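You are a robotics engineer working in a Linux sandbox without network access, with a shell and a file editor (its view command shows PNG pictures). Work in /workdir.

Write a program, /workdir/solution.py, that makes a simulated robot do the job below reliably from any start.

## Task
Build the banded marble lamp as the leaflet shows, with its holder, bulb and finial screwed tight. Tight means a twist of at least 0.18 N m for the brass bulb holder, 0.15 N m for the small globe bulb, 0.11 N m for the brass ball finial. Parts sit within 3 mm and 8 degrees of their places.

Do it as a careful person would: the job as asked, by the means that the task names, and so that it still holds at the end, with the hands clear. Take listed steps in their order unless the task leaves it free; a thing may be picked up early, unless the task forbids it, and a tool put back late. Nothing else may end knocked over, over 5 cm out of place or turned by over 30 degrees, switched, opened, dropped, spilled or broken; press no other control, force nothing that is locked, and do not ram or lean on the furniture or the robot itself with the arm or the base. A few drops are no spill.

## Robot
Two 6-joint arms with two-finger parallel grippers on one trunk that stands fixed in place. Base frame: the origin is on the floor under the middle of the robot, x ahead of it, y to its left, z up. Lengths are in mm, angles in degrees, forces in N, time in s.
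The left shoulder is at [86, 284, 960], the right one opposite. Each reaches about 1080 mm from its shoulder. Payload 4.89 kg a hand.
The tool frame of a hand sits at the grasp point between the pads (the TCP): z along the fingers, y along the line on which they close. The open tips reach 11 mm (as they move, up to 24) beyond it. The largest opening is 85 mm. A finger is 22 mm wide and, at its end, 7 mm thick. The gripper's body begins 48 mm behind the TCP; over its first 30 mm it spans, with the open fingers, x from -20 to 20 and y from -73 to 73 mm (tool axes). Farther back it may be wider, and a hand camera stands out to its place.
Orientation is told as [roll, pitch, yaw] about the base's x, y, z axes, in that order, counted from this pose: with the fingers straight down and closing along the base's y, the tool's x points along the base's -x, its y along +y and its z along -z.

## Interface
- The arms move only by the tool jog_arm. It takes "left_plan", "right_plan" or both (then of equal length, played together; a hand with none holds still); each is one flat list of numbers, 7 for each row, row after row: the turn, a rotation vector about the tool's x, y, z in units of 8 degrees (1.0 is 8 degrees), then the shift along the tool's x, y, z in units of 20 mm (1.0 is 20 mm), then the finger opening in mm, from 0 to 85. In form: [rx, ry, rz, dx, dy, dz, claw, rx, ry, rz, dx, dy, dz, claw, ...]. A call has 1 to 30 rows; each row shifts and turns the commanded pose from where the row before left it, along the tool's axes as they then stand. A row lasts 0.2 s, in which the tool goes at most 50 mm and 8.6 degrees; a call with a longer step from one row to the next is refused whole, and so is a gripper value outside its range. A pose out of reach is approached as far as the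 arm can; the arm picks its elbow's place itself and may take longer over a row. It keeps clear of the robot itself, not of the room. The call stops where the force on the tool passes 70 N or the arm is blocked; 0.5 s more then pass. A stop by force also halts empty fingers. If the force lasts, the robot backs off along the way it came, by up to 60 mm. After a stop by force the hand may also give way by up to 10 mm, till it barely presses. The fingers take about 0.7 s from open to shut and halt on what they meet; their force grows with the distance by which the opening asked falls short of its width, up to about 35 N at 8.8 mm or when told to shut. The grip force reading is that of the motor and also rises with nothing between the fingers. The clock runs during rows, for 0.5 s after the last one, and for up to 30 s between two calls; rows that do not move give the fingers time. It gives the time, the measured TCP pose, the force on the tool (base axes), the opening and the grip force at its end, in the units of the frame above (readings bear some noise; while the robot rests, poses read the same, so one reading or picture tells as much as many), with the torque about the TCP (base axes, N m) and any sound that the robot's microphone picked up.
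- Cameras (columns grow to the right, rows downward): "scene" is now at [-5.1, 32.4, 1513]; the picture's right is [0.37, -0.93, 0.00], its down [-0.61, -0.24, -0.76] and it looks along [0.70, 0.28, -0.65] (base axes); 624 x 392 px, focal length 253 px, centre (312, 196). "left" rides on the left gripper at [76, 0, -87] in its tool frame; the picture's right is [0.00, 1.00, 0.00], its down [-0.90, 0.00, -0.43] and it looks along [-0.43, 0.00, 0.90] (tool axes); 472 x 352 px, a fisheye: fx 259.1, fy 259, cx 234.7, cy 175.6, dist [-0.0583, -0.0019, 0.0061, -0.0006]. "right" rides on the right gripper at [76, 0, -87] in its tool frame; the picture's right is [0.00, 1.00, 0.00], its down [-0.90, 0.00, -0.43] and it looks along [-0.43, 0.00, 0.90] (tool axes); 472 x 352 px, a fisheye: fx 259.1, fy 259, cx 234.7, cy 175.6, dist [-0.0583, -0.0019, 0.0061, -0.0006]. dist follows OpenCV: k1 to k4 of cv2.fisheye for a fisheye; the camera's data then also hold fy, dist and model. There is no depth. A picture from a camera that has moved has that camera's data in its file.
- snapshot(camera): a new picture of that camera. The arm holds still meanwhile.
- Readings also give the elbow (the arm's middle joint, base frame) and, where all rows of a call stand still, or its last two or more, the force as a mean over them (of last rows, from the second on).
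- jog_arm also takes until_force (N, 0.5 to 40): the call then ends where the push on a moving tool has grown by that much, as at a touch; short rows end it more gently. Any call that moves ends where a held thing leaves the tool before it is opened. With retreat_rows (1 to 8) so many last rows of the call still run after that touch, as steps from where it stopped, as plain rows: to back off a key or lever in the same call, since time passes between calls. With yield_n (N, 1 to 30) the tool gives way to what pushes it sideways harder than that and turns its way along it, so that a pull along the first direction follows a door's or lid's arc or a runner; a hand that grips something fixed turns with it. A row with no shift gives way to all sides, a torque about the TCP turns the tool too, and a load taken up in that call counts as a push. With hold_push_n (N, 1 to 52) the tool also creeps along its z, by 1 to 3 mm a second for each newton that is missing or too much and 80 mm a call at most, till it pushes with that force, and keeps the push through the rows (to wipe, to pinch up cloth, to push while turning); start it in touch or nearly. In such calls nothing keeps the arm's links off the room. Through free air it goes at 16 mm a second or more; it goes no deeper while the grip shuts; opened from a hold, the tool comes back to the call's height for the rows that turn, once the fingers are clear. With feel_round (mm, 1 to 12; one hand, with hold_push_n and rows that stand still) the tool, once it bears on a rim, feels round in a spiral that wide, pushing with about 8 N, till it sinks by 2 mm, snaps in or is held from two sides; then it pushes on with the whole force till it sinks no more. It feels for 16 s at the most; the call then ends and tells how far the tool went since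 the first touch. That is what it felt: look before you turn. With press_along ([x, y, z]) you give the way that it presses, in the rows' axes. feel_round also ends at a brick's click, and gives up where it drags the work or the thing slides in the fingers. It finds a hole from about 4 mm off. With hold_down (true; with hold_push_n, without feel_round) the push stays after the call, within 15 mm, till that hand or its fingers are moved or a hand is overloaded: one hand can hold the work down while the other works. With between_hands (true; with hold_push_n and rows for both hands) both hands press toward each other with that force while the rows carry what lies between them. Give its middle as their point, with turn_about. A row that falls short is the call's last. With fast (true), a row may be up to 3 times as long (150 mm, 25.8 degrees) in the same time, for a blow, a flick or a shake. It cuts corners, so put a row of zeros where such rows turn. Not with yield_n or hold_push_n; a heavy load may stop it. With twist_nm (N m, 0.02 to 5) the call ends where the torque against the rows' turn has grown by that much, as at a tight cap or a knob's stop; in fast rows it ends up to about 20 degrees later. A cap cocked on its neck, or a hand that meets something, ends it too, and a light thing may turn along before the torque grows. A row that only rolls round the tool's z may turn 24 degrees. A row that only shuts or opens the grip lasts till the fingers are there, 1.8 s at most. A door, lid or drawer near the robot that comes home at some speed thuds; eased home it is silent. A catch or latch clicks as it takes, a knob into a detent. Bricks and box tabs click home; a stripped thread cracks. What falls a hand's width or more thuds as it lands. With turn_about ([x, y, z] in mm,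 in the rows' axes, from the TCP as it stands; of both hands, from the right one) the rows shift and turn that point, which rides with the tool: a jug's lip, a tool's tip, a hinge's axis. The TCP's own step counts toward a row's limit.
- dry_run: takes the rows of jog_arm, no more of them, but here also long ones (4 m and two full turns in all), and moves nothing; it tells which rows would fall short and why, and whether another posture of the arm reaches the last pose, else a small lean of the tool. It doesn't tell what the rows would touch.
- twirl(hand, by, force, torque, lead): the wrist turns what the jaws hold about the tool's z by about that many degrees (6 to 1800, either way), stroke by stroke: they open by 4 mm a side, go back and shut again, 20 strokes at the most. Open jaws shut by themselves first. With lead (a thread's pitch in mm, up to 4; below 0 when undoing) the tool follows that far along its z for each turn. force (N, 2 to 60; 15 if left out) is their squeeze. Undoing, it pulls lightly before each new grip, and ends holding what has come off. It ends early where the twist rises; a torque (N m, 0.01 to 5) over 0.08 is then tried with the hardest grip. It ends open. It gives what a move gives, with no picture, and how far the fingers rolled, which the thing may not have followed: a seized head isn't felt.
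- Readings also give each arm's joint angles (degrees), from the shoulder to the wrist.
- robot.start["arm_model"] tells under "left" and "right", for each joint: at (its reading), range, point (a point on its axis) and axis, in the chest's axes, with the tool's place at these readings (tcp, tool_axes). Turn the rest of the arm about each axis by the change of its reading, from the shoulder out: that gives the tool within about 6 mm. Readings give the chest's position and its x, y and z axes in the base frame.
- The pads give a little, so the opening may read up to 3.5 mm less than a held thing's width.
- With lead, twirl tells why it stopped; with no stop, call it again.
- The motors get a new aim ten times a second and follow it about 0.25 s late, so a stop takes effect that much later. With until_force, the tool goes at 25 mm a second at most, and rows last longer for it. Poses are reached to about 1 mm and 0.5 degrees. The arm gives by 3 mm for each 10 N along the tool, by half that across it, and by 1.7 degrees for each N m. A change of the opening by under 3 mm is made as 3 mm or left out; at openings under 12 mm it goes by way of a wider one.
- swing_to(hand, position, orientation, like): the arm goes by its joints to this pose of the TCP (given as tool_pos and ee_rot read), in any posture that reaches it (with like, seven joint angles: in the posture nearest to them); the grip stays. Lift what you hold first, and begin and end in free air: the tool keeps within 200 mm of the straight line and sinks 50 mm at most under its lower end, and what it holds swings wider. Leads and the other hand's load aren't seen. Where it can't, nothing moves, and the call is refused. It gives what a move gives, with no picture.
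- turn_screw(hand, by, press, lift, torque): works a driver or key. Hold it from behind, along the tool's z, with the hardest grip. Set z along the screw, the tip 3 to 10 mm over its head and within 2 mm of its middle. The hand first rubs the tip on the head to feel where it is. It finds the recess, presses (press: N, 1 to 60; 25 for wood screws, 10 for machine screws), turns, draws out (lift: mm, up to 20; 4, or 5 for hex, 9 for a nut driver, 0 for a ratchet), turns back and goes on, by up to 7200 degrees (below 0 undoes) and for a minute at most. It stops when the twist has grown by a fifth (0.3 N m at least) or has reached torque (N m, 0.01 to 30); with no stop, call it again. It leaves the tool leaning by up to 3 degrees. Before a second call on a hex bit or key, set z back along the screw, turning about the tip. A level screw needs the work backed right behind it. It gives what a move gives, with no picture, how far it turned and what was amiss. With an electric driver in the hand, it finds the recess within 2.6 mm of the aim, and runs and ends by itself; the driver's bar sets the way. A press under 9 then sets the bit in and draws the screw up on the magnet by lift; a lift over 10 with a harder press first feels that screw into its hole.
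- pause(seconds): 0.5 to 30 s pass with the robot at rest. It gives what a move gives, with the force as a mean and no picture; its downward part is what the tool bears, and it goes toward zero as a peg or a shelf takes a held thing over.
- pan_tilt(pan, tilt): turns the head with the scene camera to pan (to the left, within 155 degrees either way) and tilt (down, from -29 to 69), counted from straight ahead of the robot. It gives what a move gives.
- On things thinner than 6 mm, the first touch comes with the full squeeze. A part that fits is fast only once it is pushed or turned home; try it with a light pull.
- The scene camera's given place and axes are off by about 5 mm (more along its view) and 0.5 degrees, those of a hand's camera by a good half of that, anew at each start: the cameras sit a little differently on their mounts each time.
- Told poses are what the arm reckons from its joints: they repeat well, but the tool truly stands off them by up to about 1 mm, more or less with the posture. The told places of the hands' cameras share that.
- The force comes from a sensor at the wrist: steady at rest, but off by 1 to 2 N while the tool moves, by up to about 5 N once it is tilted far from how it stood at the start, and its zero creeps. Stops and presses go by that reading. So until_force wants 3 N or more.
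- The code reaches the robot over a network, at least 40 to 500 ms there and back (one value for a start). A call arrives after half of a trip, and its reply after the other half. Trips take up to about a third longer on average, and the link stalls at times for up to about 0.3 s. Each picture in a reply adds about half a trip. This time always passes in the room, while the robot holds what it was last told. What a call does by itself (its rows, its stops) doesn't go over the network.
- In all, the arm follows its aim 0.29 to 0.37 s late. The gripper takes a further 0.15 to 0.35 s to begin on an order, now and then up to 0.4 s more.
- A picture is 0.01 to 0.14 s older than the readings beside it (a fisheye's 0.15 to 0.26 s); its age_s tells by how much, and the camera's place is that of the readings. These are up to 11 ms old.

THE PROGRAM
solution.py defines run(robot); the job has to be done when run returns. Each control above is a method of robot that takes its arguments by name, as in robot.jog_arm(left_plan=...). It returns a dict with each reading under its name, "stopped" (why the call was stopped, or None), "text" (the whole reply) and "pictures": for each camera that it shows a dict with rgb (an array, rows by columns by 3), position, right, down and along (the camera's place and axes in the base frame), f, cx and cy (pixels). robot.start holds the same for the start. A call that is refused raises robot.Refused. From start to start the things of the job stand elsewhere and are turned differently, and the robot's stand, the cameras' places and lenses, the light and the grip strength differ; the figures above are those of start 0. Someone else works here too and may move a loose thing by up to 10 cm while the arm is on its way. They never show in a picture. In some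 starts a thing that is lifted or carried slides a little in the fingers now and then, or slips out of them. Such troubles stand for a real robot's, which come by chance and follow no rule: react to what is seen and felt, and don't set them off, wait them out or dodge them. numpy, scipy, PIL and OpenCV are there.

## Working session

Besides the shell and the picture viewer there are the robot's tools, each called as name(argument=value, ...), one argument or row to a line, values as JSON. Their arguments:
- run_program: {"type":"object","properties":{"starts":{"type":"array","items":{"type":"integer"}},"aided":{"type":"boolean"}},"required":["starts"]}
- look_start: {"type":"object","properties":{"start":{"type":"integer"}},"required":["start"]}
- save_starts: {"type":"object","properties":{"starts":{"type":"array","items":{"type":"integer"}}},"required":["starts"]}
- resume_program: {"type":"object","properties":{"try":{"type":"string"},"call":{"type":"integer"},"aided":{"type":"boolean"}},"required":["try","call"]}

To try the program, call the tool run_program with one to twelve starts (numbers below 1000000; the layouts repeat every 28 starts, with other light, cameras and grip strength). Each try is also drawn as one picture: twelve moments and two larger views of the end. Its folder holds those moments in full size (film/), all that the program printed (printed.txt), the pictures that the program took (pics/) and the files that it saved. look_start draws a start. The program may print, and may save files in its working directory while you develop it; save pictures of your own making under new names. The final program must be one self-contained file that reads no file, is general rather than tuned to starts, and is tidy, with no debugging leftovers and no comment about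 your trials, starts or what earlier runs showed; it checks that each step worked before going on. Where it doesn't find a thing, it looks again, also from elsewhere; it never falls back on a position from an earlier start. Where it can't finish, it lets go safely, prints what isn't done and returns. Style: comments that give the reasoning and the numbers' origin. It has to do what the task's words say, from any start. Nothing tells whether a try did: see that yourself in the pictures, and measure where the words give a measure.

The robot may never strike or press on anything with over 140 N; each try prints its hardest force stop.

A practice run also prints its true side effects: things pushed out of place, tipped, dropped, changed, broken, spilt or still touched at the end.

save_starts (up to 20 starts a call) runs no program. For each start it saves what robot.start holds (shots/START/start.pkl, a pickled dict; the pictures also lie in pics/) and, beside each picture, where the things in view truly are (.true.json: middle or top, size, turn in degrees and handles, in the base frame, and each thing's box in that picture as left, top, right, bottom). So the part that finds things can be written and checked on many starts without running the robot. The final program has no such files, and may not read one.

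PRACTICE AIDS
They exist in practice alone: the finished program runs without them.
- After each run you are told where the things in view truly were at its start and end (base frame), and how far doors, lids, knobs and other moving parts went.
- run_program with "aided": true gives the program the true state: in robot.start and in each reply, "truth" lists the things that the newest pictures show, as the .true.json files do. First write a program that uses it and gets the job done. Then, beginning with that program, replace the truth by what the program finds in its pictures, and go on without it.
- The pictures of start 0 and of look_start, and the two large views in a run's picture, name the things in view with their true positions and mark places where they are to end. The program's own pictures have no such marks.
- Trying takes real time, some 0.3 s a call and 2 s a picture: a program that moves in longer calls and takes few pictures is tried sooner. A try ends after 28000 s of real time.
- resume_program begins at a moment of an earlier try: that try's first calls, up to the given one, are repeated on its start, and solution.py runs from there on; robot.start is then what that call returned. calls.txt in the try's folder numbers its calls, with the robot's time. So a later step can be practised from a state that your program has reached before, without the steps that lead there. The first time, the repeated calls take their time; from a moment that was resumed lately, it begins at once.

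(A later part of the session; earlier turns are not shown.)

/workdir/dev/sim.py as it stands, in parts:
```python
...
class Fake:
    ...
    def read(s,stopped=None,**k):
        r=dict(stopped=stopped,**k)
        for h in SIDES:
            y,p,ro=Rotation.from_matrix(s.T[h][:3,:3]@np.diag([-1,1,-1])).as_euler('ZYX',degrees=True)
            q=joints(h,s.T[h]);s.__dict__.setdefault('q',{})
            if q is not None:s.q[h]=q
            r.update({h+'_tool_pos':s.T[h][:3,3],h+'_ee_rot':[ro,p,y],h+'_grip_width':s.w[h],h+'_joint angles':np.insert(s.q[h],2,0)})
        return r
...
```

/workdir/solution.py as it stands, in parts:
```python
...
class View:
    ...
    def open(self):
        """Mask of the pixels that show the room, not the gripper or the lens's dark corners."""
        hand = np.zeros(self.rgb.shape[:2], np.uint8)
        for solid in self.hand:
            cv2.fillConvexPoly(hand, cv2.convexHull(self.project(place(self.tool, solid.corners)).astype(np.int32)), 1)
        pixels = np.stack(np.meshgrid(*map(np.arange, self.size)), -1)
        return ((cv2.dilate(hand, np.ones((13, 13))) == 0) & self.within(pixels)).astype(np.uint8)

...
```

```bash
cd /workdir; cat dev/build.sh; dev/build.sh final; wc solution.py; grep -n -i -E "resume|truth|harness|open\(|pickle|debug|trial|start [0-9]" solution.py | head -30; python3 -c "import ast;ast.parse(open('solution.py').read());print('ok')"
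```

```text
#!/bin/bash
# build.sh final | build.sh [resume ckpt|-] [extra.py]
cd /workdir
if [ "$1" = final ]; then cat src/*.py > solution.py; exit; fi
cat src/*.py dev/harness.py > solution.py
[ -n "$1" ] && [ "$1" != - ] && echo "RESUME='/workdir/runs/$1'" >> solution.py
[ -n "$2" ] && cat dev/$2 >> solution.py
python3 -m py_compile solution.py && echo built
  2525  16969 131160 solution.py
441:    def open(self):
882:    trials = [Thing('shade', shade.T @ pose(R=turn(UP, yaw))) for yaw in range(0, 120, 5)]
884:    shade.T = max(trials, key=lambda trial: support([trial], views, others) or 0).T
889:    def evidence(trial, count=None):
891:        return (edge_marks([trial], views[:count], others) - 0.25).sum()
895:    trials = [Thing(thing.kind, turned(thing.T, align(thing.T[:3, 2], way), centre)) for way in ways]
896:    trials = sorted((trial for trial in trials if trial.clearance > -3), key=lambda trial: -evidence(trial, 3))[:5]
897:    for trial in trials:
898:        fit([trial], views, others, FREE)
899:    thing.T = max(trials + [thing], key=evidence).T
974:        trials = [Thing('harp', stand.T @ T, level=False) for T in poses]
975:        harp = max(trials, key=lambda trial: settle(trial, views, things) or 0)
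1926:        trials = seated + [Thing(step.kind, base @ T) for T in amiss]
1928:        for trial in trials:
1929:            trial.score = fit([trial], views, self.things, (0.7, 0.7, 0.3, 0.3, 0.3, 3), CLOSE_REACHES[1:]) or 0
1930:        return max(trials, key=lambda trial: trial.score)
1948:        trials = [[Thing(part.kind, T @ local) for part, local in zip(self.lamp, on_foot)] for T in places]
1949:        best = max(trials, key=lambda trial: fit(trial, best_views(trial[0], ground.views), trial + self.loose()) or 0)
1973:        trials = [[Thing(part.kind, turned(part.T, turn(pivot[:3, 0], lean), pivot[:3, 3])) for part in top]
1975:        best = max(trials, key=lambda trial: fit(trial, views, others + trial, PLAY['harp'], CLOSE_REACHES[1:], pivot) or 0)
2015:            trial = Thing(part.kind, turned(shifted(part.T, slide * down), turn(frame[:3, 1], swing), frame[:3, 3]))
2017:            trial.score = (fit([trial], [view], others, spread, (14, 10) * far + CLOSE_REACHES, frame) or 0) - 0.04 * far
2018:            return trial
2022:        trials = [tried(slide, 0) for slide in np.arange(0, max(most, 1), 4)]
2024:        trials += [tried(0, swing) for swing in (-4, -2, 2, 4) if part.kind == 'harp']
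2025:        if part.shape.airy and max(trial.score for trial in trials) < FIRM:  # so tall a part swings far at a light touch
2026:            trials += [tried(slide, swing) for slide in (0, 7) for swing in range(-65, 70, 10)]
2027:        best = max(trials, key=lambda trial: trial.score)
ok
```

run_program(
  starts=[146,147,148,149,150,151,152,153,154,155,156,157],
)

```text
start 146: the program ran to its end; ended at 1263 s after 360 calls; force stops 0; side effects: none; picture: runs/037_start146/film.png
truly, at the start (base frame, mm): marble lamp foot middle [793.0, 155.0, 821.0], turned -165.0 degrees; short marble block middle [861.0, 281.0, 756.0], turned 53.0 degrees; brass band middle [664.0, 541.0, 761.0], turned -88.0 degrees; thin marble block middle [884.0, 548.0, 746.0], turned -82.0 degrees; brass band middle [666.0, 466.0, 761.0], turned -88.0 degrees; thin marble block middle [751.0, 403.0, 746.0], turned 95.0 degrees; brass band middle [668.0, 391.0, 761.0], turned -88.0 degrees; tall marble block middle [849.0, 685.0, 762.0], turned -67.0 degrees; harp saddle middle [874.0, 534.0, 764.0], turned -14.0 degrees; brass lamp harp middle [649.0, -140.0, 817.0], turned -93.0 degrees; small lampshade middle [876.0, -46.0, 794.0], turned 149.0 degrees; brass bulb holder middle [650.0, 188.0, 755.0], turned 177.0 degrees; small globe bulb middle [892.0, 121.0, 759.0], turned -103.0 degrees; brass ball finial middle [761.0, -189.0, 752.0], turned 160.0 degrees; oak parts stand middle [650.0, -95.0, 755.0], turned -93.0 degrees; oak peg board middle [667.0, 416.0, 751.0], turned -88.0 degrees
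truly, at the end (base frame, mm): marble lamp foot middle [793.0, 155.0, 821.0], turned -165.0 degrees; short marble block middle [793.0, 155.0, 782.0], turned 14.0 degrees; brass band middle [793.0, 155.0, 819.0], turned 104.0 degrees; thin marble block middle [793.0, 155.0, 828.0], turned 105.0 degrees; brass band middle [793.0, 154.0, 801.0], turned 104.0 degrees; thin marble block middle [793.0, 155.0, 810.0], turned -75.0 degrees; brass band middle [793.0, 154.0, 837.0], turned 15.0 degrees; tall marble block middle [793.0, 154.0, 862.0], turned 104.0 degrees; harp saddle middle [793.0, 154.0, 896.0], turned 16.0 degrees; brass lamp harp middle [793.0, 154.0, 955.0], turned 16.0 degrees; small lampshade middle [794.0, 154.0, 960.0], turned -164.0 degrees; brass bulb holder middle [793.0, 155.0, 910.0], turned 48.0 degrees; small globe bulb middle [793.0, 155.0, 944.0], turned 61.0 degrees; brass ball finial middle [794.0, 153.0, 1029.0], turned 97.0 degrees; oak peg board middle [667.0, 416.0, 751.0], turned -88.0 degrees
the lamp is built, and holder, bulb and finial are tight

start 147: the program ran to its end; ended at 1170 s after 344 calls; force stops 0; side effects: none; picture: runs/037_start147/film.png
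truly, at the start (base frame, mm): marble lamp foot middle [993.0, 126.0, 821.0], turned 38.0 degrees; short marble block middle [963.0, 282.0, 756.0], turned 11.0 degrees; brass band middle [733.0, 516.0, 761.0], turned -79.0 degrees; thin marble block middle [951.0, 553.0, 746.0], turned -98.0 degrees; brass band middle [747.0, 442.0, 761.0], turned -79.0 degrees; thin marble block middle [789.0, 629.0, 746.0], turned 60.0 degrees; brass band middle [761.0, 368.0, 761.0], turned -79.0 degrees; tall marble block middle [930.0, 427.0, 762.0], turned 122.0 degrees; harp saddle middle [708.0, 148.0, 752.0], turned -51.0 degrees; brass lamp harp middle [775.0, -272.0, 817.0], turned -84.0 degrees; small lampshade middle [930.0, -139.0, 794.0], turned 164.0 degrees; brass bulb holder middle [790.0, 27.0, 755.0], turned 28.0 degrees; small globe bulb middle [819.0, 178.0, 759.0], turned 75.0 degrees; brass ball finial middle [699.0, 68.0, 752.0], turned -48.0 degrees; oak parts stand middle [769.0, -227.0, 755.0], turned -84.0 degrees; oak peg board middle [756.0, 393.0, 751.0], turned -79.0 degrees
truly, at the end (base frame, mm): marble lamp foot middle [756.0, -23.0, 821.0], turned -2.0 degrees; short marble block middle [756.0, -24.0, 782.0], turned -1.0 degrees; brass band middle [756.0, -23.0, 801.0], turned 87.0 degrees; thin marble block middle [756.0, -23.0, 828.0], turned 88.0 degrees; brass band middle [756.0, -23.0, 837.0], turned 87.0 degrees; thin marble block middle [756.0, -23.0, 810.0], turned -2.0 degrees; brass band middle [756.0, -23.0, 819.0], turned 88.0 degrees; tall marble block middle [756.0, -23.0, 862.0], turned 88.0 degrees; harp saddle middle [756.0, -23.0, 896.0], turned 178.0 degrees; brass lamp harp middle [756.0, -23.0, 955.0], turned 178.0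 degrees; small lampshade middle [756.0, -23.0, 960.0], turned -124.0 degrees; brass bulb holder middle [756.0, -23.0, 910.0], turned -168.0 degrees; small globe bulb middle [756.0, -23.0, 944.0], turned -96.0 degrees; brass ball finial middle [756.0, -23.0, 1029.0], turned -60.0 degrees; oak peg board middle [756.0, 393.0, 751.0], turned -79.0 degrees
the lamp is built, and holder, bulb and finial are tight

start 148: the program ran to its end; ended at 1379 s after 393 calls; force stops 0; side effects: none; picture: runs/037_start148/film.png
truly, at the start (base frame, mm): marble lamp foot middle [899.0, 103.0, 821.0], turned -81.0 degrees; short marble block middle [868.0, 385.0, 756.0], turned 86.0 degrees; brass band middle [724.0, 547.0, 761.0], turned -88.0 degrees; thin marble block middle [881.0, 283.0, 746.0], turned -141.0 degrees; brass band middle [727.0, 472.0, 761.0], turned -88.0 degrees; thin marble block middle [771.0, 194.0, 746.0], turned 154.0 degrees; brass band middle [730.0, 398.0, 761.0], turned -88.0 degrees; tall marble block middle [678.0, 115.0, 762.0], turned -84.0 degrees; harp saddle middle [788.0, 299.0, 757.0], turned -99.0 degrees; brass lamp harp middle [673.0, -220.0, 817.0], turned -80.0 degrees; small lampshade middle [973.0, -85.0, 794.0], turned 103.0 degrees; brass bulb holder middle [759.0, 71.0, 755.0], turned -102.0 degrees; small globe bulb middle [766.0, -190.0, 759.0], turned -69.0 degrees; brass ball finial middle [673.0, -6.0, 752.0], turned 162.0 degrees; oak parts stand middle [665.0, -175.0, 755.0], turned -80.0 degrees; oak peg board middle [729.0, 422.0, 751.0], turned -88.0 degrees
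truly, at the end (base frame, mm): marble lamp foot middle [731.0, 14.0, 821.0], turned -91.0 degrees; short marble block middle [731.0, 14.0, 782.0], turned -91.0 degrees; brass band middle [731.0, 14.0, 801.0], turned 0.0 degrees; thin marble block middle [731.0, 14.0, 828.0], turned 179.0 degrees; brass band middle [731.0, 14.0, 819.0], turned -1.0 degrees; thin marble block middle [730.0, 14.0, 810.0], turned 179.0 degrees; brass band middle [731.0, 14.0, 837.0], turned 89.0 degrees; tall marble block middle [731.0, 14.0, 862.0], turned -91.0 degrees; harp saddle middle [731.0, 14.0, 896.0], turned -2.0 degrees; brass lamp harp middle [731.0, 14.0, 955.0], turned 178.0 degrees; small lampshade middle [731.0, 14.0, 960.0], turned 116.0 degrees; brass bulb holder middle [731.0, 14.0, 910.0], turned 32.0 degrees; small globe bulb middle [731.0, 14.0, 944.0], turned -93.0 degrees; brass ball finial middle [731.0, 14.0, 1029.0], turned 25.0 degrees; oak peg board middle [729.0, 422.0, 751.0], turned -88.0 degrees
the fingers shut to 0.0 mm on the holder; looking again
the lamp is built, and holder, bulb and finial are tight

start 149: the program ran to its end; ended at 1290 s after 350 calls; force stops 0; side effects: none; picture: runs/037_start149/film.png
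truly, at the start (base frame, mm): marble lamp foot middle [903.0, 103.0, 821.0], turned 89.0 degrees; short marble block middle [919.0, 348.0, 756.0], turned -83.0 degrees; brass band middle [715.0, 540.0, 761.0], turned -91.0 degrees; thin marble block middle [874.0, 423.0, 746.0], turned -89.0 degrees; brass band middle [714.0, 465.0, 761.0], turned -91.0 degrees; thin marble block middle [881.0, 634.0, 746.0], turned -152.0 degrees; brass band middle [712.0, 390.0, 761.0], turned -91.0 degrees; tall marble block middle [939.0, 245.0, 762.0], turned 132.0 degrees; harp saddle middle [912.0, 479.0, 752.0], turned 14.0 degrees; brass lamp harp middle [726.0, -246.0, 817.0], turned -80.0 degrees; small lampshade middle [894.0, -208.0, 794.0], turned 81.0 degrees; brass bulb holder middle [937.0, -21.0, 755.0], turned -29.0 degrees; small globe bulb middle [761.0, 20.0, 759.0], turned 50.0 degrees; brass ball finial middle [795.0, 97.0, 752.0], turned 126.0 degrees; oak parts stand middle [718.0, -202.0, 755.0], turned -80.0 degrees; oak peg board middle [713.0, 415.0, 751.0], turned -91.0 degrees
truly, at the end (base frame, mm): marble lamp foot middle [726.0, -10.0, 821.0], turned 90.0 degrees; short marble block middle [727.0, -10.0, 782.0], turned -90.0 degrees; brass band middle [727.0, -10.0, 801.0], turned 0.0 degrees; thin marble block middle [727.0, -10.0, 810.0], turned -91.0 degrees; brass band middle [727.0, -10.0, 819.0], turned -1.0 degrees; thin marble block middle [726.0, -10.0, 828.0], turned 179.0 degrees; brass band middle [726.0, -10.0, 837.0], turned 0.0 degrees; tall marble block middle [726.0, -10.0, 862.0], turned 89.0 degrees; harp saddle middle [726.0, -10.0, 895.0], turned 0.0 degrees; brass lamp harp middle [726.0, -10.0, 954.0], turned -180.0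 degrees; small lampshade middle [726.0, -10.0, 959.0], turned -179.0 degrees; brass bulb holder middle [726.0, -10.0, 909.0], turned 87.0 degrees; small globe bulb middle [726.0, -10.0, 944.0], turned -131.0 degrees; brass ball finial middle [726.0, -10.0, 1028.0], turned 94.0 degrees; oak peg board middle [713.0, 415.0, 751.0], turned -91.0 degrees
the lamp is built, and holder, bulb and finial are tight

start 150: the program ran to its end; ended at 1155 s after 347 calls; force stops 0; side effects: none; picture: runs/037_start150/film.png
truly, at the start (base frame, mm): marble lamp foot middle [794.0, 318.0, 821.0], turned 99.0 degrees; short marble block middle [873.0, 442.0, 756.0], turned 126.0 degrees; brass band middle [668.0, 583.0, 761.0], turned -93.0 degrees; thin marble block middle [885.0, 654.0, 746.0], turned -176.0 degrees; brass band middle [664.0, 508.0, 761.0], turned -93.0 degrees; thin marble block middle [769.0, 430.0, 746.0], turned -92.0 degrees; brass band middle [661.0, 433.0, 761.0], turned -93.0 degrees; tall marble block middle [789.0, 207.0, 762.0], turned 107.0 degrees; harp saddle middle [819.0, 665.0, 752.0], turned 68.0 degrees; brass lamp harp middle [710.0, -156.0, 817.0], turned -96.0 degrees; small lampshade middle [1044.0, 5.0, 794.0], turned -19.0 degrees; brass bulb holder middle [812.0, 90.0, 755.0], turned -66.0 degrees; small globe bulb middle [644.0, 43.0, 759.0], turned -7.0 degrees; brass ball finial middle [888.0, 115.0, 752.0], turned 139.0 degrees; oak peg board middle [662.0, 458.0, 751.0], turned -93.0 degrees; oak parts stand middle [714.0, -111.0, 755.0], turned -96.0 degrees
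truly, at the end (base frame, mm): marble lamp foot middle [794.0, 318.0, 821.0], turned 99.0 degrees; short marble block middle [795.0, 317.0, 782.0], turned -80.0 degrees; brass band middle [795.0, 318.0, 837.0], turned -81.0 degrees; thin marble block middle [794.0, 318.0, 828.0], turned -172.0 degrees; brass band middle [795.0, 317.0, 801.0], turned 99.0 degrees; thin marble block middle [794.0, 317.0, 810.0], turned 100.0 degrees; brass band middle [794.0, 318.0, 819.0], turned -171.0 degrees; tall marble block middle [795.0, 318.0, 862.0], turned 99.0 degrees; harp saddle middle [794.0, 318.0, 896.0], turned 9.0 degrees; brass lamp harp middle [794.0, 318.0, 955.0], turned 9.0 degrees; small lampshade middle [794.0, 319.0, 960.0], turned 10.0 degrees; brass bulb holder middle [794.0, 318.0, 910.0], turned -113.0 degrees; small globe bulb middle [794.0, 318.0, 944.0], turned -108.0 degrees; brass ball finial middle [794.0, 318.0, 1029.0], turned -134.0 degrees; oak peg board middle [662.0, 458.0, 751.0], turned -93.0 degrees
the lamp is built, and holder, bulb and finial are tight

start 151: the program ran to its end; ended at 1616 s after 468 calls; force stops 0; side effects: none; picture: runs/037_start151/film.png
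truly, at the start (base frame, mm): marble lamp foot middle [882.0, 152.0, 821.0], turned -159.0 degrees; short marble block middle [875.0, 436.0, 756.0], turned -99.0 degrees; brass band middle [770.0, 547.0, 761.0], turned -94.0 degrees; thin marble block middle [936.0, 545.0, 746.0], turned -134.0 degrees; brass band middle [764.0, 472.0, 761.0], turned -94.0 degrees; thin marble block middle [742.0, 650.0, 746.0], turned 45.0 degrees; brass band middle [758.0, 398.0, 761.0], turned -94.0 degrees; tall marble block middle [876.0, 307.0, 762.0], turned -39.0 degrees; harp saddle middle [742.0, 217.0, 757.0], turned -130.0 degrees; brass lamp harp middle [724.0, -105.0, 817.0], turned -86.0 degrees; small lampshade middle [950.0, -45.0, 794.0], turned -90.0 degrees; brass bulb holder middle [716.0, 114.0, 755.0], turned 99.0 degrees; small globe bulb middle [859.0, -176.0, 759.0], turned 76.0 degrees; brass ball finial middle [821.0, -29.0, 752.0], turned 7.0 degrees; oak parts stand middle [720.0, -61.0, 755.0], turned -86.0 degrees
truly, at the end (base frame, mm): marble lamp foot middle [802.0, 144.0, 821.0], turned 180.0 degrees; short marble block middle [802.0, 143.0, 782.0], turned -91.0 degrees; brass band middle [802.0, 143.0, 819.0], turned 89.0 degrees; thin marble block middle [802.0, 144.0, 810.0], turned 180.0 degrees; brass band middle [802.0, 144.0, 801.0], turned 90.0 degrees; thin marble block middle [802.0, 144.0, 828.0], turned 180.0 degrees; brass band middle [802.0, 144.0, 837.0], turned -90.0 degrees; tall marble block middle [802.0, 144.0, 862.0], turned -91.0 degrees; harp saddle middle [802.0, 144.0, 895.0], turned -91.0 degrees; brass lamp harp middle [802.0, 144.0, 954.0], turned -91.0 degrees; small lampshade middle [802.0, 145.0, 959.0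], turned -90.0 degrees; brass bulb holder middle [802.0, 144.0, 909.0], turned 8.0 degrees; small globe bulb middle [802.0, 144.0, 944.0], turned -154.0 degrees; brass ball finial middle [802.0, 144.0, 1028.0], turned 177.0 degrees; oak peg board middle [760.0, 422.0, 751.0], turned -94.0 degrees
the bulb met nothing; looking again
the lamp is built, and holder, bulb and finial are tight

start 152: the program ran to its end; ended at 1450 s after 407 calls; force stops 0; side effects: none; picture: runs/037_start152/film.png
truly, at the start (base frame, mm): marble lamp foot middle [957.0, 39.0, 821.0], turned -175.0 degrees; short marble block middle [848.0, 110.0, 756.0], turned -92.0 degrees; brass band middle [714.0, 498.0, 761.0], turned -93.0 degrees; thin marble block middle [901.0, 336.0, 746.0], turned 4.0 degrees; brass band middle [710.0, 423.0, 761.0], turned -93.0 degrees; thin marble block middle [846.0, 466.0, 746.0], turned -95.0 degrees; brass band middle [706.0, 348.0, 761.0], turned -93.0 degrees; tall marble block middle [1002.0, 304.0, 762.0], turned 88.0 degrees; harp saddle middle [893.0, 218.0, 752.0], turned 1.0 degrees; brass lamp harp middle [737.0, -166.0, 817.0], turned -85.0 degrees; small lampshade middle [917.0, -205.0, 794.0], turned -99.0 degrees; brass bulb holder middle [864.0, -55.0, 755.0], turned 167.0 degrees; small globe bulb middle [677.0, -46.0, 761.0], turned 133.0 degrees; brass ball finial middle [789.0, 201.0, 752.0], turned -141.0 degrees; oak peg board middle [707.0, 373.0, 751.0], turned -93.0 degrees; oak parts stand middle [732.0, -121.0, 755.0], turned -85.0 degrees
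truly, at the end (base frame, mm): marble lamp foot middle [742.0, 59.0, 821.0], turned -91.0 degrees; short marble block middle [743.0, 59.0, 782.0], turned -91.0 degrees; brass band middle [743.0, 59.0, 801.0], turned 89.0 degrees; thin marble block middle [742.0, 59.0, 828.0], turned -2.0 degrees; brass band middle [743.0, 59.0, 819.0], turned -1.0 degrees; thin marble block middle [743.0, 59.0, 810.0], turned 88.0 degrees; brass band middle [743.0, 59.0, 837.0], turned -2.0 degrees; tall marble block middle [743.0, 59.0, 862.0], turned -2.0 degrees; harp saddle middle [743.0, 59.0, 896.0], turned -1.0 degrees; brass lamp harp middle [743.0, 60.0, 955.0], turned -1.0 degrees; small lampshade middle [742.0, 60.0, 960.0], turned -63.0 degrees; brass bulb holder middle [742.0, 59.0, 910.0], turned -136.0 degrees; small globe bulb middle [742.0, 59.0, 944.0], turned -97.0 degrees; brass ball finial middle [743.0, 61.0, 1029.0], turned 68.0 degrees; oak peg board middle [707.0, 373.0, 751.0], turned -93.0 degrees
the fingers shut to 43.6 mm on the bulb; looking again
the lamp is built, and holder, bulb and finial are tight

start 153: the program ran to its end; ended at 1362 s after 366 calls; force stops 0; side effects: none; picture: runs/037_start153/film.png
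truly, at the start (base frame, mm): marble lamp foot middle [831.0, 162.0, 821.0], turned -11.0 degrees; short marble block middle [803.0, 336.0, 756.0], turned 150.0 degrees; brass band middle [671.0, 590.0, 761.0], turned -93.0 degrees; thin marble block middle [765.0, 449.0, 746.0], turned 128.0 degrees; brass band middle [667.0, 515.0, 761.0], turned -93.0 degrees; thin marble block middle [750.0, 709.0, 746.0], turned -37.0 degrees; brass band middle [663.0, 440.0, 761.0], turned -93.0 degrees; tall marble block middle [903.0, 369.0, 762.0], turned 25.0 degrees; harp saddle middle [662.0, 158.0, 752.0], turned -145.0 degrees; brass lamp harp middle [684.0, -141.0, 817.0], turned -85.0 degrees; small lampshade middle [817.0, -140.0, 794.0], turned 7.0 degrees; brass bulb holder middle [787.0, 263.0, 755.0], turned 173.0 degrees; small globe bulb middle [690.0, 13.0, 767.0], turned 72.0 degrees; brass ball finial middle [784.0, 4.0, 752.0], turned -84.0 degrees; oak peg board middle [664.0, 465.0, 751.0], turned -93.0 degrees; oak parts stand middle [678.0, -97.0, 755.0], turned -85.0 degrees
truly, at the end (base frame, mm): marble lamp foot middle [831.0, 162.0, 821.0], turned -12.0 degrees; short marble block middle [831.0, 162.0, 782.0], turned 78.0 degrees; brass band middle [831.0, 162.0, 819.0], turned -12.0 degrees; thin marble block middle [831.0, 162.0, 828.0], turned -102.0 degrees; brass band middle [831.0, 162.0, 801.0], turned -12.0 degrees; thin marble block middle [831.0, 162.0, 810.0], turned 78.0 degrees; brass band middle [831.0, 162.0, 837.0], turned 78.0 degrees; tall marble block middle [831.0, 162.0, 862.0], turned -13.0 degrees; harp saddle middle [831.0, 162.0, 896.0], turned 169.0 degrees; brass lamp harp middle [831.0, 163.0, 955.0], turned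 -11.0 degrees; small lampshade middle [831.0, 163.0, 960.0], turned 48.0 degrees; brass bulb holder middle [831.0, 162.0, 910.0], turned -100.0 degrees; small globe bulb middle [831.0, 162.0, 944.0], turned 117.0 degrees; brass ball finial middle [831.0, 163.0, 1029.0], turned 95.0 degrees; oak peg board middle [664.0, 465.0, 751.0], turned -93.0 degrees
the lamp is built, and holder, bulb and finial are tight

start 154: the program ran to its end; ended at 1504 s after 396 calls; force stops 0; side effects: none; picture: runs/037_start154/film.png
truly, at the start (base frame, mm): marble lamp foot middle [956.0, 81.0, 821.0], turned -45.0 degrees; short marble block middle [828.0, 305.0, 756.0], turned -120.0 degrees; brass band middle [672.0, 606.0, 761.0], turned -82.0 degrees; thin marble block middle [714.0, 217.0, 746.0], turned -30.0 degrees; brass band middle [683.0, 532.0, 761.0], turned -82.0 degrees; thin marble block middle [839.0, 638.0, 746.0], turned 14.0 degrees; brass band middle [694.0, 458.0, 761.0], turned -82.0 degrees; tall marble block middle [850.0, 436.0, 762.0], turned -80.0 degrees; harp saddle middle [700.0, 294.0, 752.0], turned -11.0 degrees; brass lamp harp middle [678.0, -183.0, 817.0], turned -90.0 degrees; small lampshade middle [870.0, -202.0, 794.0], turned 148.0 degrees; brass bulb holder middle [794.0, 99.0, 755.0], turned -103.0 degrees; small globe bulb middle [625.0, -239.0, 759.0], turned -122.0 degrees; brass ball finial middle [813.0, 176.0, 752.0], turned 130.0 degrees; oak parts stand middle [677.0, -138.0, 755.0], turned -90.0 degrees; oak peg board middle [690.0, 482.0, 751.0], turned -82.0 degrees
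truly, at the end (base frame, mm): marble lamp foot middle [696.0, 61.0, 821.0], turned -90.0 degrees; short marble block middle [695.0, 60.0, 782.0], turned -91.0 degrees; brass band middle [695.0, 61.0, 801.0], turned -1.0 degrees; thin marble block middle [695.0, 61.0, 810.0], turned 89.0 degrees; brass band middle [695.0, 61.0, 819.0], turned 89.0 degrees; thin marble block middle [696.0, 60.0, 828.0], turned 179.0 degrees; brass band middle [696.0, 61.0, 837.0], turned 89.0 degrees; tall marble block middle [695.0, 61.0, 862.0], turned -91.0 degrees; harp saddle middle [695.0, 61.0, 896.0], turned -91.0 degrees; brass lamp harp middle [695.0, 61.0, 954.0], turned -91.0 degrees; small lampshade middle [695.0, 60.0, 959.0], turned -90.0 degrees; brass bulb holder middle [696.0, 61.0, 909.0], turned -78.0 degrees; small globe bulb middle [696.0, 61.0, 944.0], turned 23.0 degrees; brass ball finial middle [694.0, 61.0, 1028.0], turned 56.0 degrees; oak peg board middle [690.0, 482.0, 751.0], turned -82.0 degrees
the short block has slipped out; looking again
the lamp is built, and holder, bulb and finial are tight

start 155: the program ran to its end; ended at 1381 s after 418 calls; force stops 0; side effects: none; picture: runs/037_start155/film.png
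truly, at the start (base frame, mm): marble lamp foot middle [952.0, 119.0, 821.0], turned -73.0 degrees; short marble block middle [768.0, 374.0, 756.0], turned 10.0 degrees; brass band middle [685.0, 552.0, 761.0], turned -90.0 degrees; thin marble block middle [848.0, 301.0, 746.0], turned -81.0 degrees; brass band middle [685.0, 477.0, 761.0], turned -90.0 degrees; thin marble block middle [941.0, 283.0, 746.0], turned -33.0 degrees; brass band middle [685.0, 402.0, 761.0], turned -90.0 degrees; tall marble block middle [828.0, 550.0, 762.0], turned -52.0 degrees; harp saddle middle [787.0, 667.0, 752.0], turned -157.0 degrees; brass lamp harp middle [683.0, -161.0, 817.0], turned -90.0 degrees; small lampshade middle [824.0, -103.0, 794.0], turned -170.0 degrees; brass bulb holder middle [843.0, 192.0, 755.0], turned 163.0 degrees; small globe bulb middle [642.0, 153.0, 759.0], turned -90.0 degrees; brass ball finial middle [613.0, -161.0, 752.0], turned 128.0 degrees; oak peg board middle [685.0, 427.0, 751.0], turned -90.0 degrees; oak parts stand middle [682.0, -116.0, 755.0], turned -90.0 degrees
truly, at the end (base frame, mm): marble lamp foot middle [693.0, 56.0, 821.0], turned -90.0 degrees; short marble block middle [694.0, 56.0, 782.0], turned 180.0 degrees; brass band middle [694.0, 56.0, 819.0], turned 90.0 degrees; thin marble block middle [694.0, 56.0, 828.0], turned -90.0 degrees; brass band middle [694.0, 56.0, 801.0], turned 90.0 degrees; thin marble block middle [694.0, 56.0, 810.0], turned -90.0 degrees; brass band middle [693.0, 56.0, 837.0], turned 0.0 degrees; tall marble block middle [693.0, 56.0, 862.0], turned 89.0 degrees; harp saddle middle [693.0, 56.0, 896.0], turned 0.0 degrees; brass lamp harp middle [693.0, 56.0, 955.0], turned 0.0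 degrees; small lampshade middle [693.0, 56.0, 960.0], turned -62.0 degrees; brass bulb holder middle [693.0, 56.0, 910.0], turned 139.0 degrees; small globe bulb middle [693.0, 56.0, 944.0], turned 22.0 degrees; brass ball finial middle [693.0, 56.0, 1029.0], turned 85.0 degrees; oak peg board middle [685.0, 427.0, 751.0], turned -90.0 degrees
the holder is not seen where it was; looking again
the band is not seen where it was; looking again
the lamp is built, and holder, bulb and finial are tight

start 156: the program ran to its end; ended at 1443 s after 448 calls; force stops 0; side effects: none; picture: runs/037_start156/film.png
truly, at the start (base frame, mm): marble lamp foot middle [706.0, 72.0, 821.0], turned 90.0 degrees; short marble block middle [847.0, 402.0, 756.0], turned 9.0 degrees; brass band middle [726.0, 599.0, 761.0], turned -87.0 degrees; thin marble block middle [785.0, 238.0, 746.0], turned -144.0 degrees; brass band middle [729.0, 524.0, 761.0], turned -87.0 degrees; thin marble block middle [932.0, 309.0, 746.0], turned 47.0 degrees; brass band middle [733.0, 449.0, 761.0], turned -87.0 degrees; tall marble block middle [868.0, 149.0, 762.0], turned 70.0 degrees; harp saddle middle [697.0, 327.0, 757.0], turned -87.0 degrees; brass lamp harp middle [705.0, -212.0, 817.0], turned -97.0 degrees; small lampshade middle [934.0, -171.0, 794.0], turned 167.0 degrees; brass bulb holder middle [799.0, -237.0, 755.0], turned -179.0 degrees; small globe bulb middle [820.0, 58.0, 759.0], turned 156.0 degrees; brass ball finial middle [912.0, 25.0, 752.0], turned 159.0 degrees; oak peg board middle [732.0, 474.0, 751.0], turned -87.0 degrees; oak parts stand middle [710.0, -167.0, 755.0], turned -97.0 degrees
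truly, at the end (base frame, mm): marble lamp foot middle [729.0, 13.0, 821.0], turned 93.0 degrees; short marble block middle [730.0, 13.0, 782.0], turned -87.0 degrees; brass band middle [729.0, 13.0, 819.0], turned 2.0 degrees; thin marble block middle [729.0, 13.0, 810.0], turned -178.0 degrees; brass band middle [730.0, 12.0, 801.0], turned 92.0 degrees; thin marble block middle [730.0, 13.0, 828.0], turned 2.0 degrees; brass band middle [730.0, 13.0, 837.0], turned 92.0 degrees; tall marble block middle [729.0, 13.0, 862.0], turned 92.0 degrees; harp saddle middle [730.0, 12.0, 896.0], turned 92.0 degrees; brass lamp harp middle [729.0, 12.0, 955.0], turned -88.0 degrees; small lampshade middle [729.0, 12.0, 959.0], turned -150.0 degrees; brass bulb holder middle [729.0, 13.0, 910.0], turned -46.0 degrees; small globe bulb middle [729.0, 13.0, 944.0], turned 103.0 degrees; brass ball finial middle [729.0, 12.0, 1028.0], turned -102.0 degrees; oak peg board middle [732.0, 474.0, 751.0], turned -87.0 degrees
the foot is not seen where it was; looking again
the lamp is built, and holder, bulb and finial are tight

start 157: the program ran to its end; ended at 1303 s after 361 calls; force stops 0; side effects: none; picture: runs/037_start157/film.png
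truly, at the start (base frame, mm): marble lamp foot middle [869.0, 80.0, 821.0], turned -88.0 degrees; short marble block middle [871.0, 346.0, 756.0], turned 127.0 degrees; brass band middle [734.0, 597.0, 761.0], turned -89.0 degrees; thin marble block middle [901.0, 244.0, 746.0], turned -95.0 degrees; brass band middle [736.0, 522.0, 761.0], turned -89.0 degrees; thin marble block middle [852.0, 576.0, 746.0], turned 87.0 degrees; brass band middle [738.0, 447.0, 761.0], turned -89.0 degrees; tall marble block middle [697.0, 230.0, 762.0], turned -16.0 degrees; harp saddle middle [675.0, 94.0, 752.0], turned -131.0 degrees; brass lamp harp middle [662.0, -212.0, 817.0], turned -95.0 degrees; small lampshade middle [958.0, -95.0, 794.0], turned -17.0 degrees; brass bulb holder middle [757.0, 46.0, 755.0], turned -151.0 degrees; small globe bulb middle [794.0, -278.0, 759.0], turned 65.0 degrees; brass ball finial middle [766.0, 188.0, 752.0], turned 66.0 degrees; oak parts stand middle [665.0, -167.0, 755.0], turned -95.0 degrees; oak peg board middle [737.0, 472.0, 751.0], turned -89.0 degrees
truly, at the end (base frame, mm): marble lamp foot middle [741.0, 61.0, 821.0], turned -90.0 degrees; short marble block middle [742.0, 61.0, 782.0], turned 90.0 degrees; brass band middle [741.0, 61.0, 801.0], turned 90.0 degrees; thin marble block middle [742.0, 61.0, 828.0], turned -90.0 degrees; brass band middle [742.0, 61.0, 819.0], turned 0.0 degrees; thin marble block middle [742.0, 61.0, 810.0], turned -90.0 degrees; brass band middle [741.0, 61.0, 837.0], turned 0.0 degrees; tall marble block middle [742.0, 61.0, 862.0], turned 89.0 degrees; harp saddle middle [741.0, 61.0, 896.0], turned 180.0 degrees; brass lamp harp middle [741.0, 61.0, 955.0], turned 0.0 degrees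; small lampshade middle [740.0, 61.0, 960.0], turned 0.0 degrees; brass bulb holder middle [741.0, 61.0, 910.0], turned 42.0 degrees; small globe bulb middle [741.0, 61.0, 944.0], turned -115.0 degrees; brass ball finial middle [741.0, 61.0, 1029.0], turned 41.0 degrees; oak peg board middle [737.0, 472.0, 751.0], turned -89.0 degrees
the lamp is built, and holder, bulb and finial are tight
```

```bash
cd /workdir; cp solution.py dev/solution_v11_final.py; ls runs/037_start146 runs/037_start146/film; python3 - <<'E'
from PIL import Image, ImageDraw
import glob
W,H=400,300
for name,starts in (('a',range(146,152)),('b',range(152,158))):
    m=Image.new('RGB',(W*4,H*3))
    for i,s in enumerate(starts):
        f=sorted(glob.glob(f'runs/037_start{s}/film/*.png')+glob.glob(f'runs/037_start{s}/film/*.jpg'))
        for j,p in enumerate((f[0],f[11] if len(f)>11 else f[-1])):
            im=Image.open(p).convert('RGB').resize((W,H)); ImageDraw.Draw(im).text((4,4),f'{s} {p.split("/")[-1]}',fill=(255,0,0))
            m.paste(im,((i%2*2+j)*W,i//2*H))
    m.save(f'/tmp/fl_{name}.png')
E
cat dev/sv.py; cat dev/pk.py
```

```text
runs/037_start146:
calls.txt
film
film.png
pics
printed.txt
solution.py

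runs/037_start146/film:
00_0s.png
01_30s.png
02_96s.png
03_127s.png
04_164s.png
05_224s.png
06_327s.png
07_409s.png
08_513s.png
09_637s.png
10_1027s.png
11_1263s.png
import sys,glob,json,numpy as np
for run in sys.argv[1:]:
    fs=sorted(glob.glob(f'/workdir/runs/{run}/pics/*.json'))[3:]
    P=[np.array(json.load(open(f))['position']) for f in fs]; N=[int(f.split('/')[-1][:3]) for f in fs]
    first=P[:13]; s=[any(np.linalg.norm((p-q)[:2])<3 for q in first) for p in P]
    out=[N[max(0,i-3):i] for i in range(13,len(P)-2) if s[i] and s[i+1] and not s[i-1] and not s[i-2]]
    print(run,out,open(f'/workdir/runs/{run}/printed.txt').read().replace('; looking again','').split('\n')[:-2])
import sys,glob
from PIL import Image, ImageDraw
fs=[]
for a in sys.argv[1:]:
    if 'start' in a: run=a
    else: fs+=glob.glob(f'/workdir/runs/{run}/pics/{int(a):03d}_*.png')
c=min(3,len(fs)); M=Image.new('RGB',(472*c,352*((len(fs)+c-1)//c)))
for i,f in enumerate(fs):
    im=Image.open(f).convert('RGB'); ImageDraw.Draw(im).text((3,3),f.split('/')[-3][-3:]+' '+f.split('/')[-1],fill=(255,255,0)); M.paste(im,(472*(i%c),352*(i//c)))
M.save('/tmp/m.png')
```

View /tmp/fl_a.png

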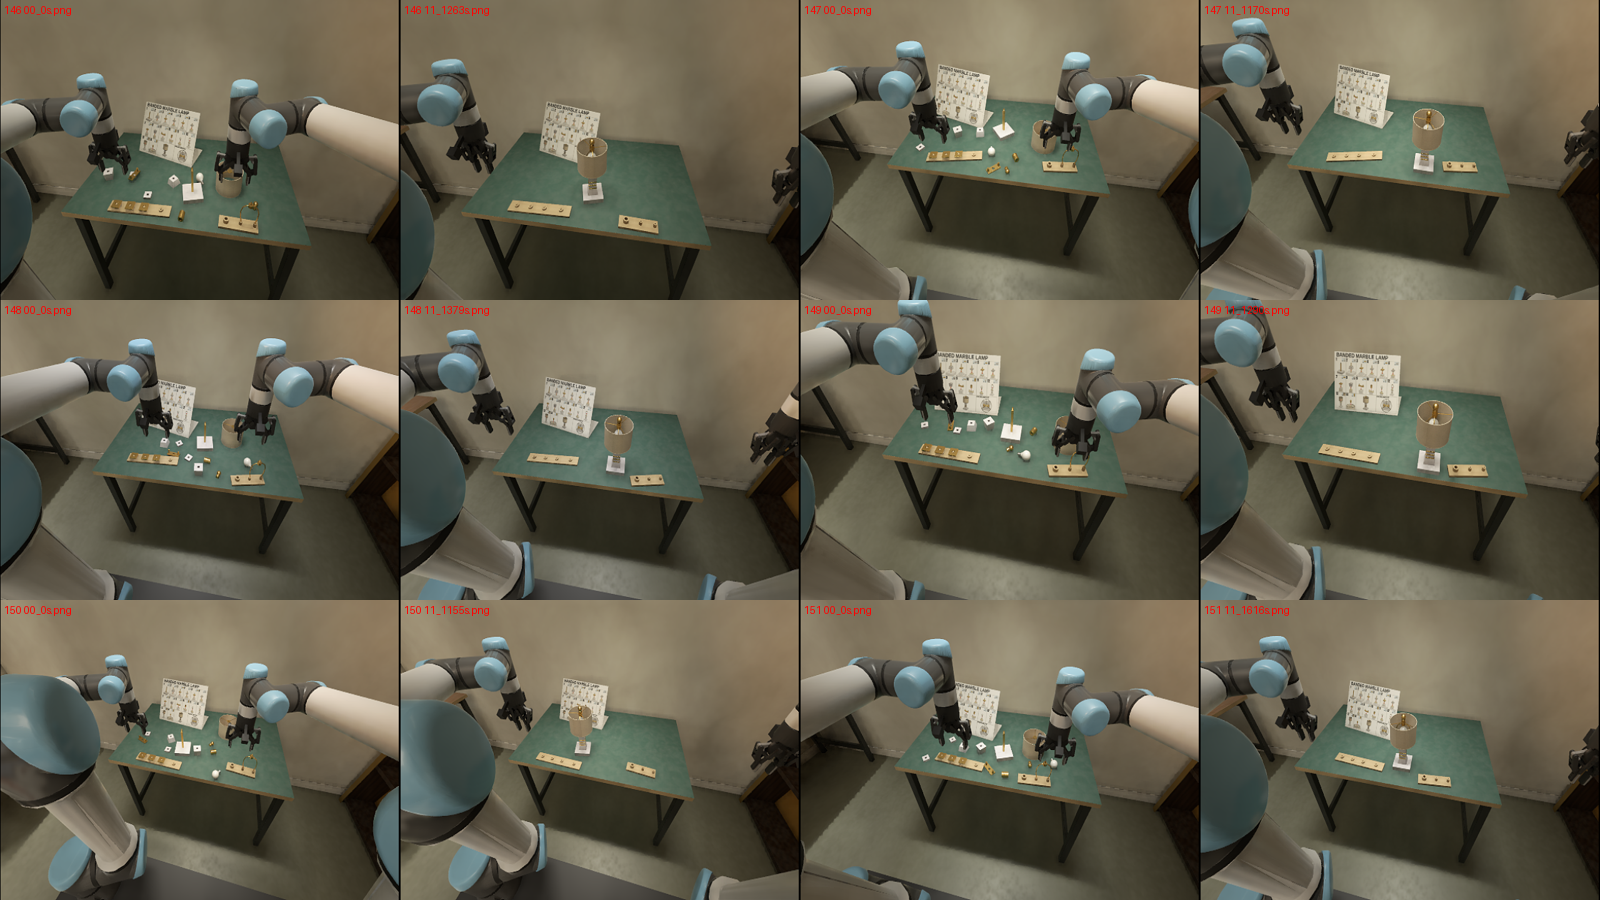

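View /tmp/fl_b.png

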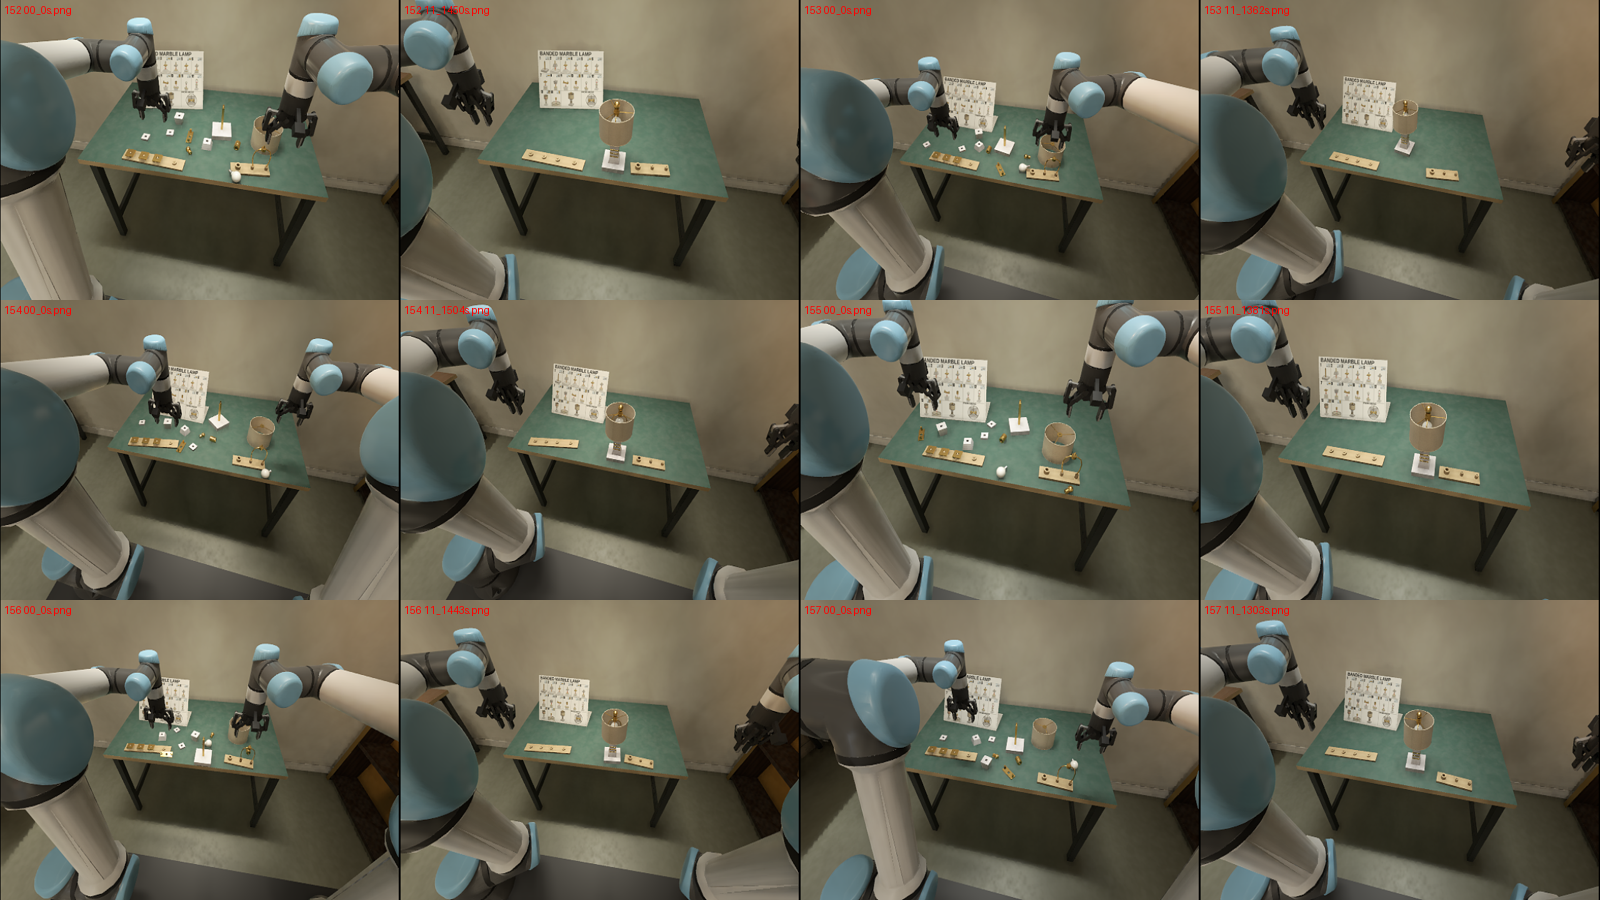

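```bash
cd /workdir; python3 dev/sv.py 037_start148 037_start151 037_start152 037_start154 037_start155 037_start156; for s in 148 151 152 154; do grep -n -i -E "thud|sound|crack" runs/037_start$s/calls.txt | head; done; head -5 runs/037_start151/calls.txt | cut -c1-250; cat runs/037_start151/printed.txt
```

```text
037_start148 [[279, 286, 289]] ['the fingers shut to 0.0 mm on the holder']
037_start151 [[357, 366, 376]] ['the bulb met nothing']
037_start152 [[83, 88, 94]] ['the fingers shut to 43.6 mm on the bulb']
037_start154 [[126, 131, 134]] ['the short block has slipped out']
037_start155 [[36, 41, 44], [231, 241, 243]] ['the holder is not seen where it was', 'the band is not seen where it was']
037_start156 [[166, 170, 175]] ['the foot is not seen where it was']
1 4.4 s jog_arm
2 9.0 s jog_arm
3 9.3 s snapshot
4 13.2 s jog_arm
5 13.6 s snapshot
the bulb met nothing; looking again
the lamp is built, and holder, bulb and finial are tight
```

```bash
cd /workdir; ls runs/037_start151/pics | grep png | awk -F_ '$1>=300 && $1<=430' | tr '\n' ' '; python3 dev/pk.py 037_start151 $(ls runs/037_start151/pics | grep png | awk -F_ '$1>=325 && $1<=400{print $1+0}' | head -15); cp /tmp/m.png /tmp/m151.png; python3 dev/pk.py 037_start148 279 286 289 037_start152 83 88 94 037_start154 126 131 134; cp /tmp/m.png /tmp/m2.png;  python3 dev/pk.py 037_start155 36 41 44 231 241 243 037_start156 166 170 175; cp /tmp/m.png /tmp/m3.png
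```

```text
301_right.png 310_right.png 317_right.png 321_left.png 328_left.png 338_left.png 340_left.png 347_left.png 357_left.png 366_left.png 376_left.png 379_left.png 381_left.png 383_left.png 385_left.png 387_left.png 389_left.png 391_left.png 396_right.png 398_right.png 400_right.png 402_right.png 404_right.png 406_right.png 409_right.png 418_right.png 423_right.png 425_right.png 
```

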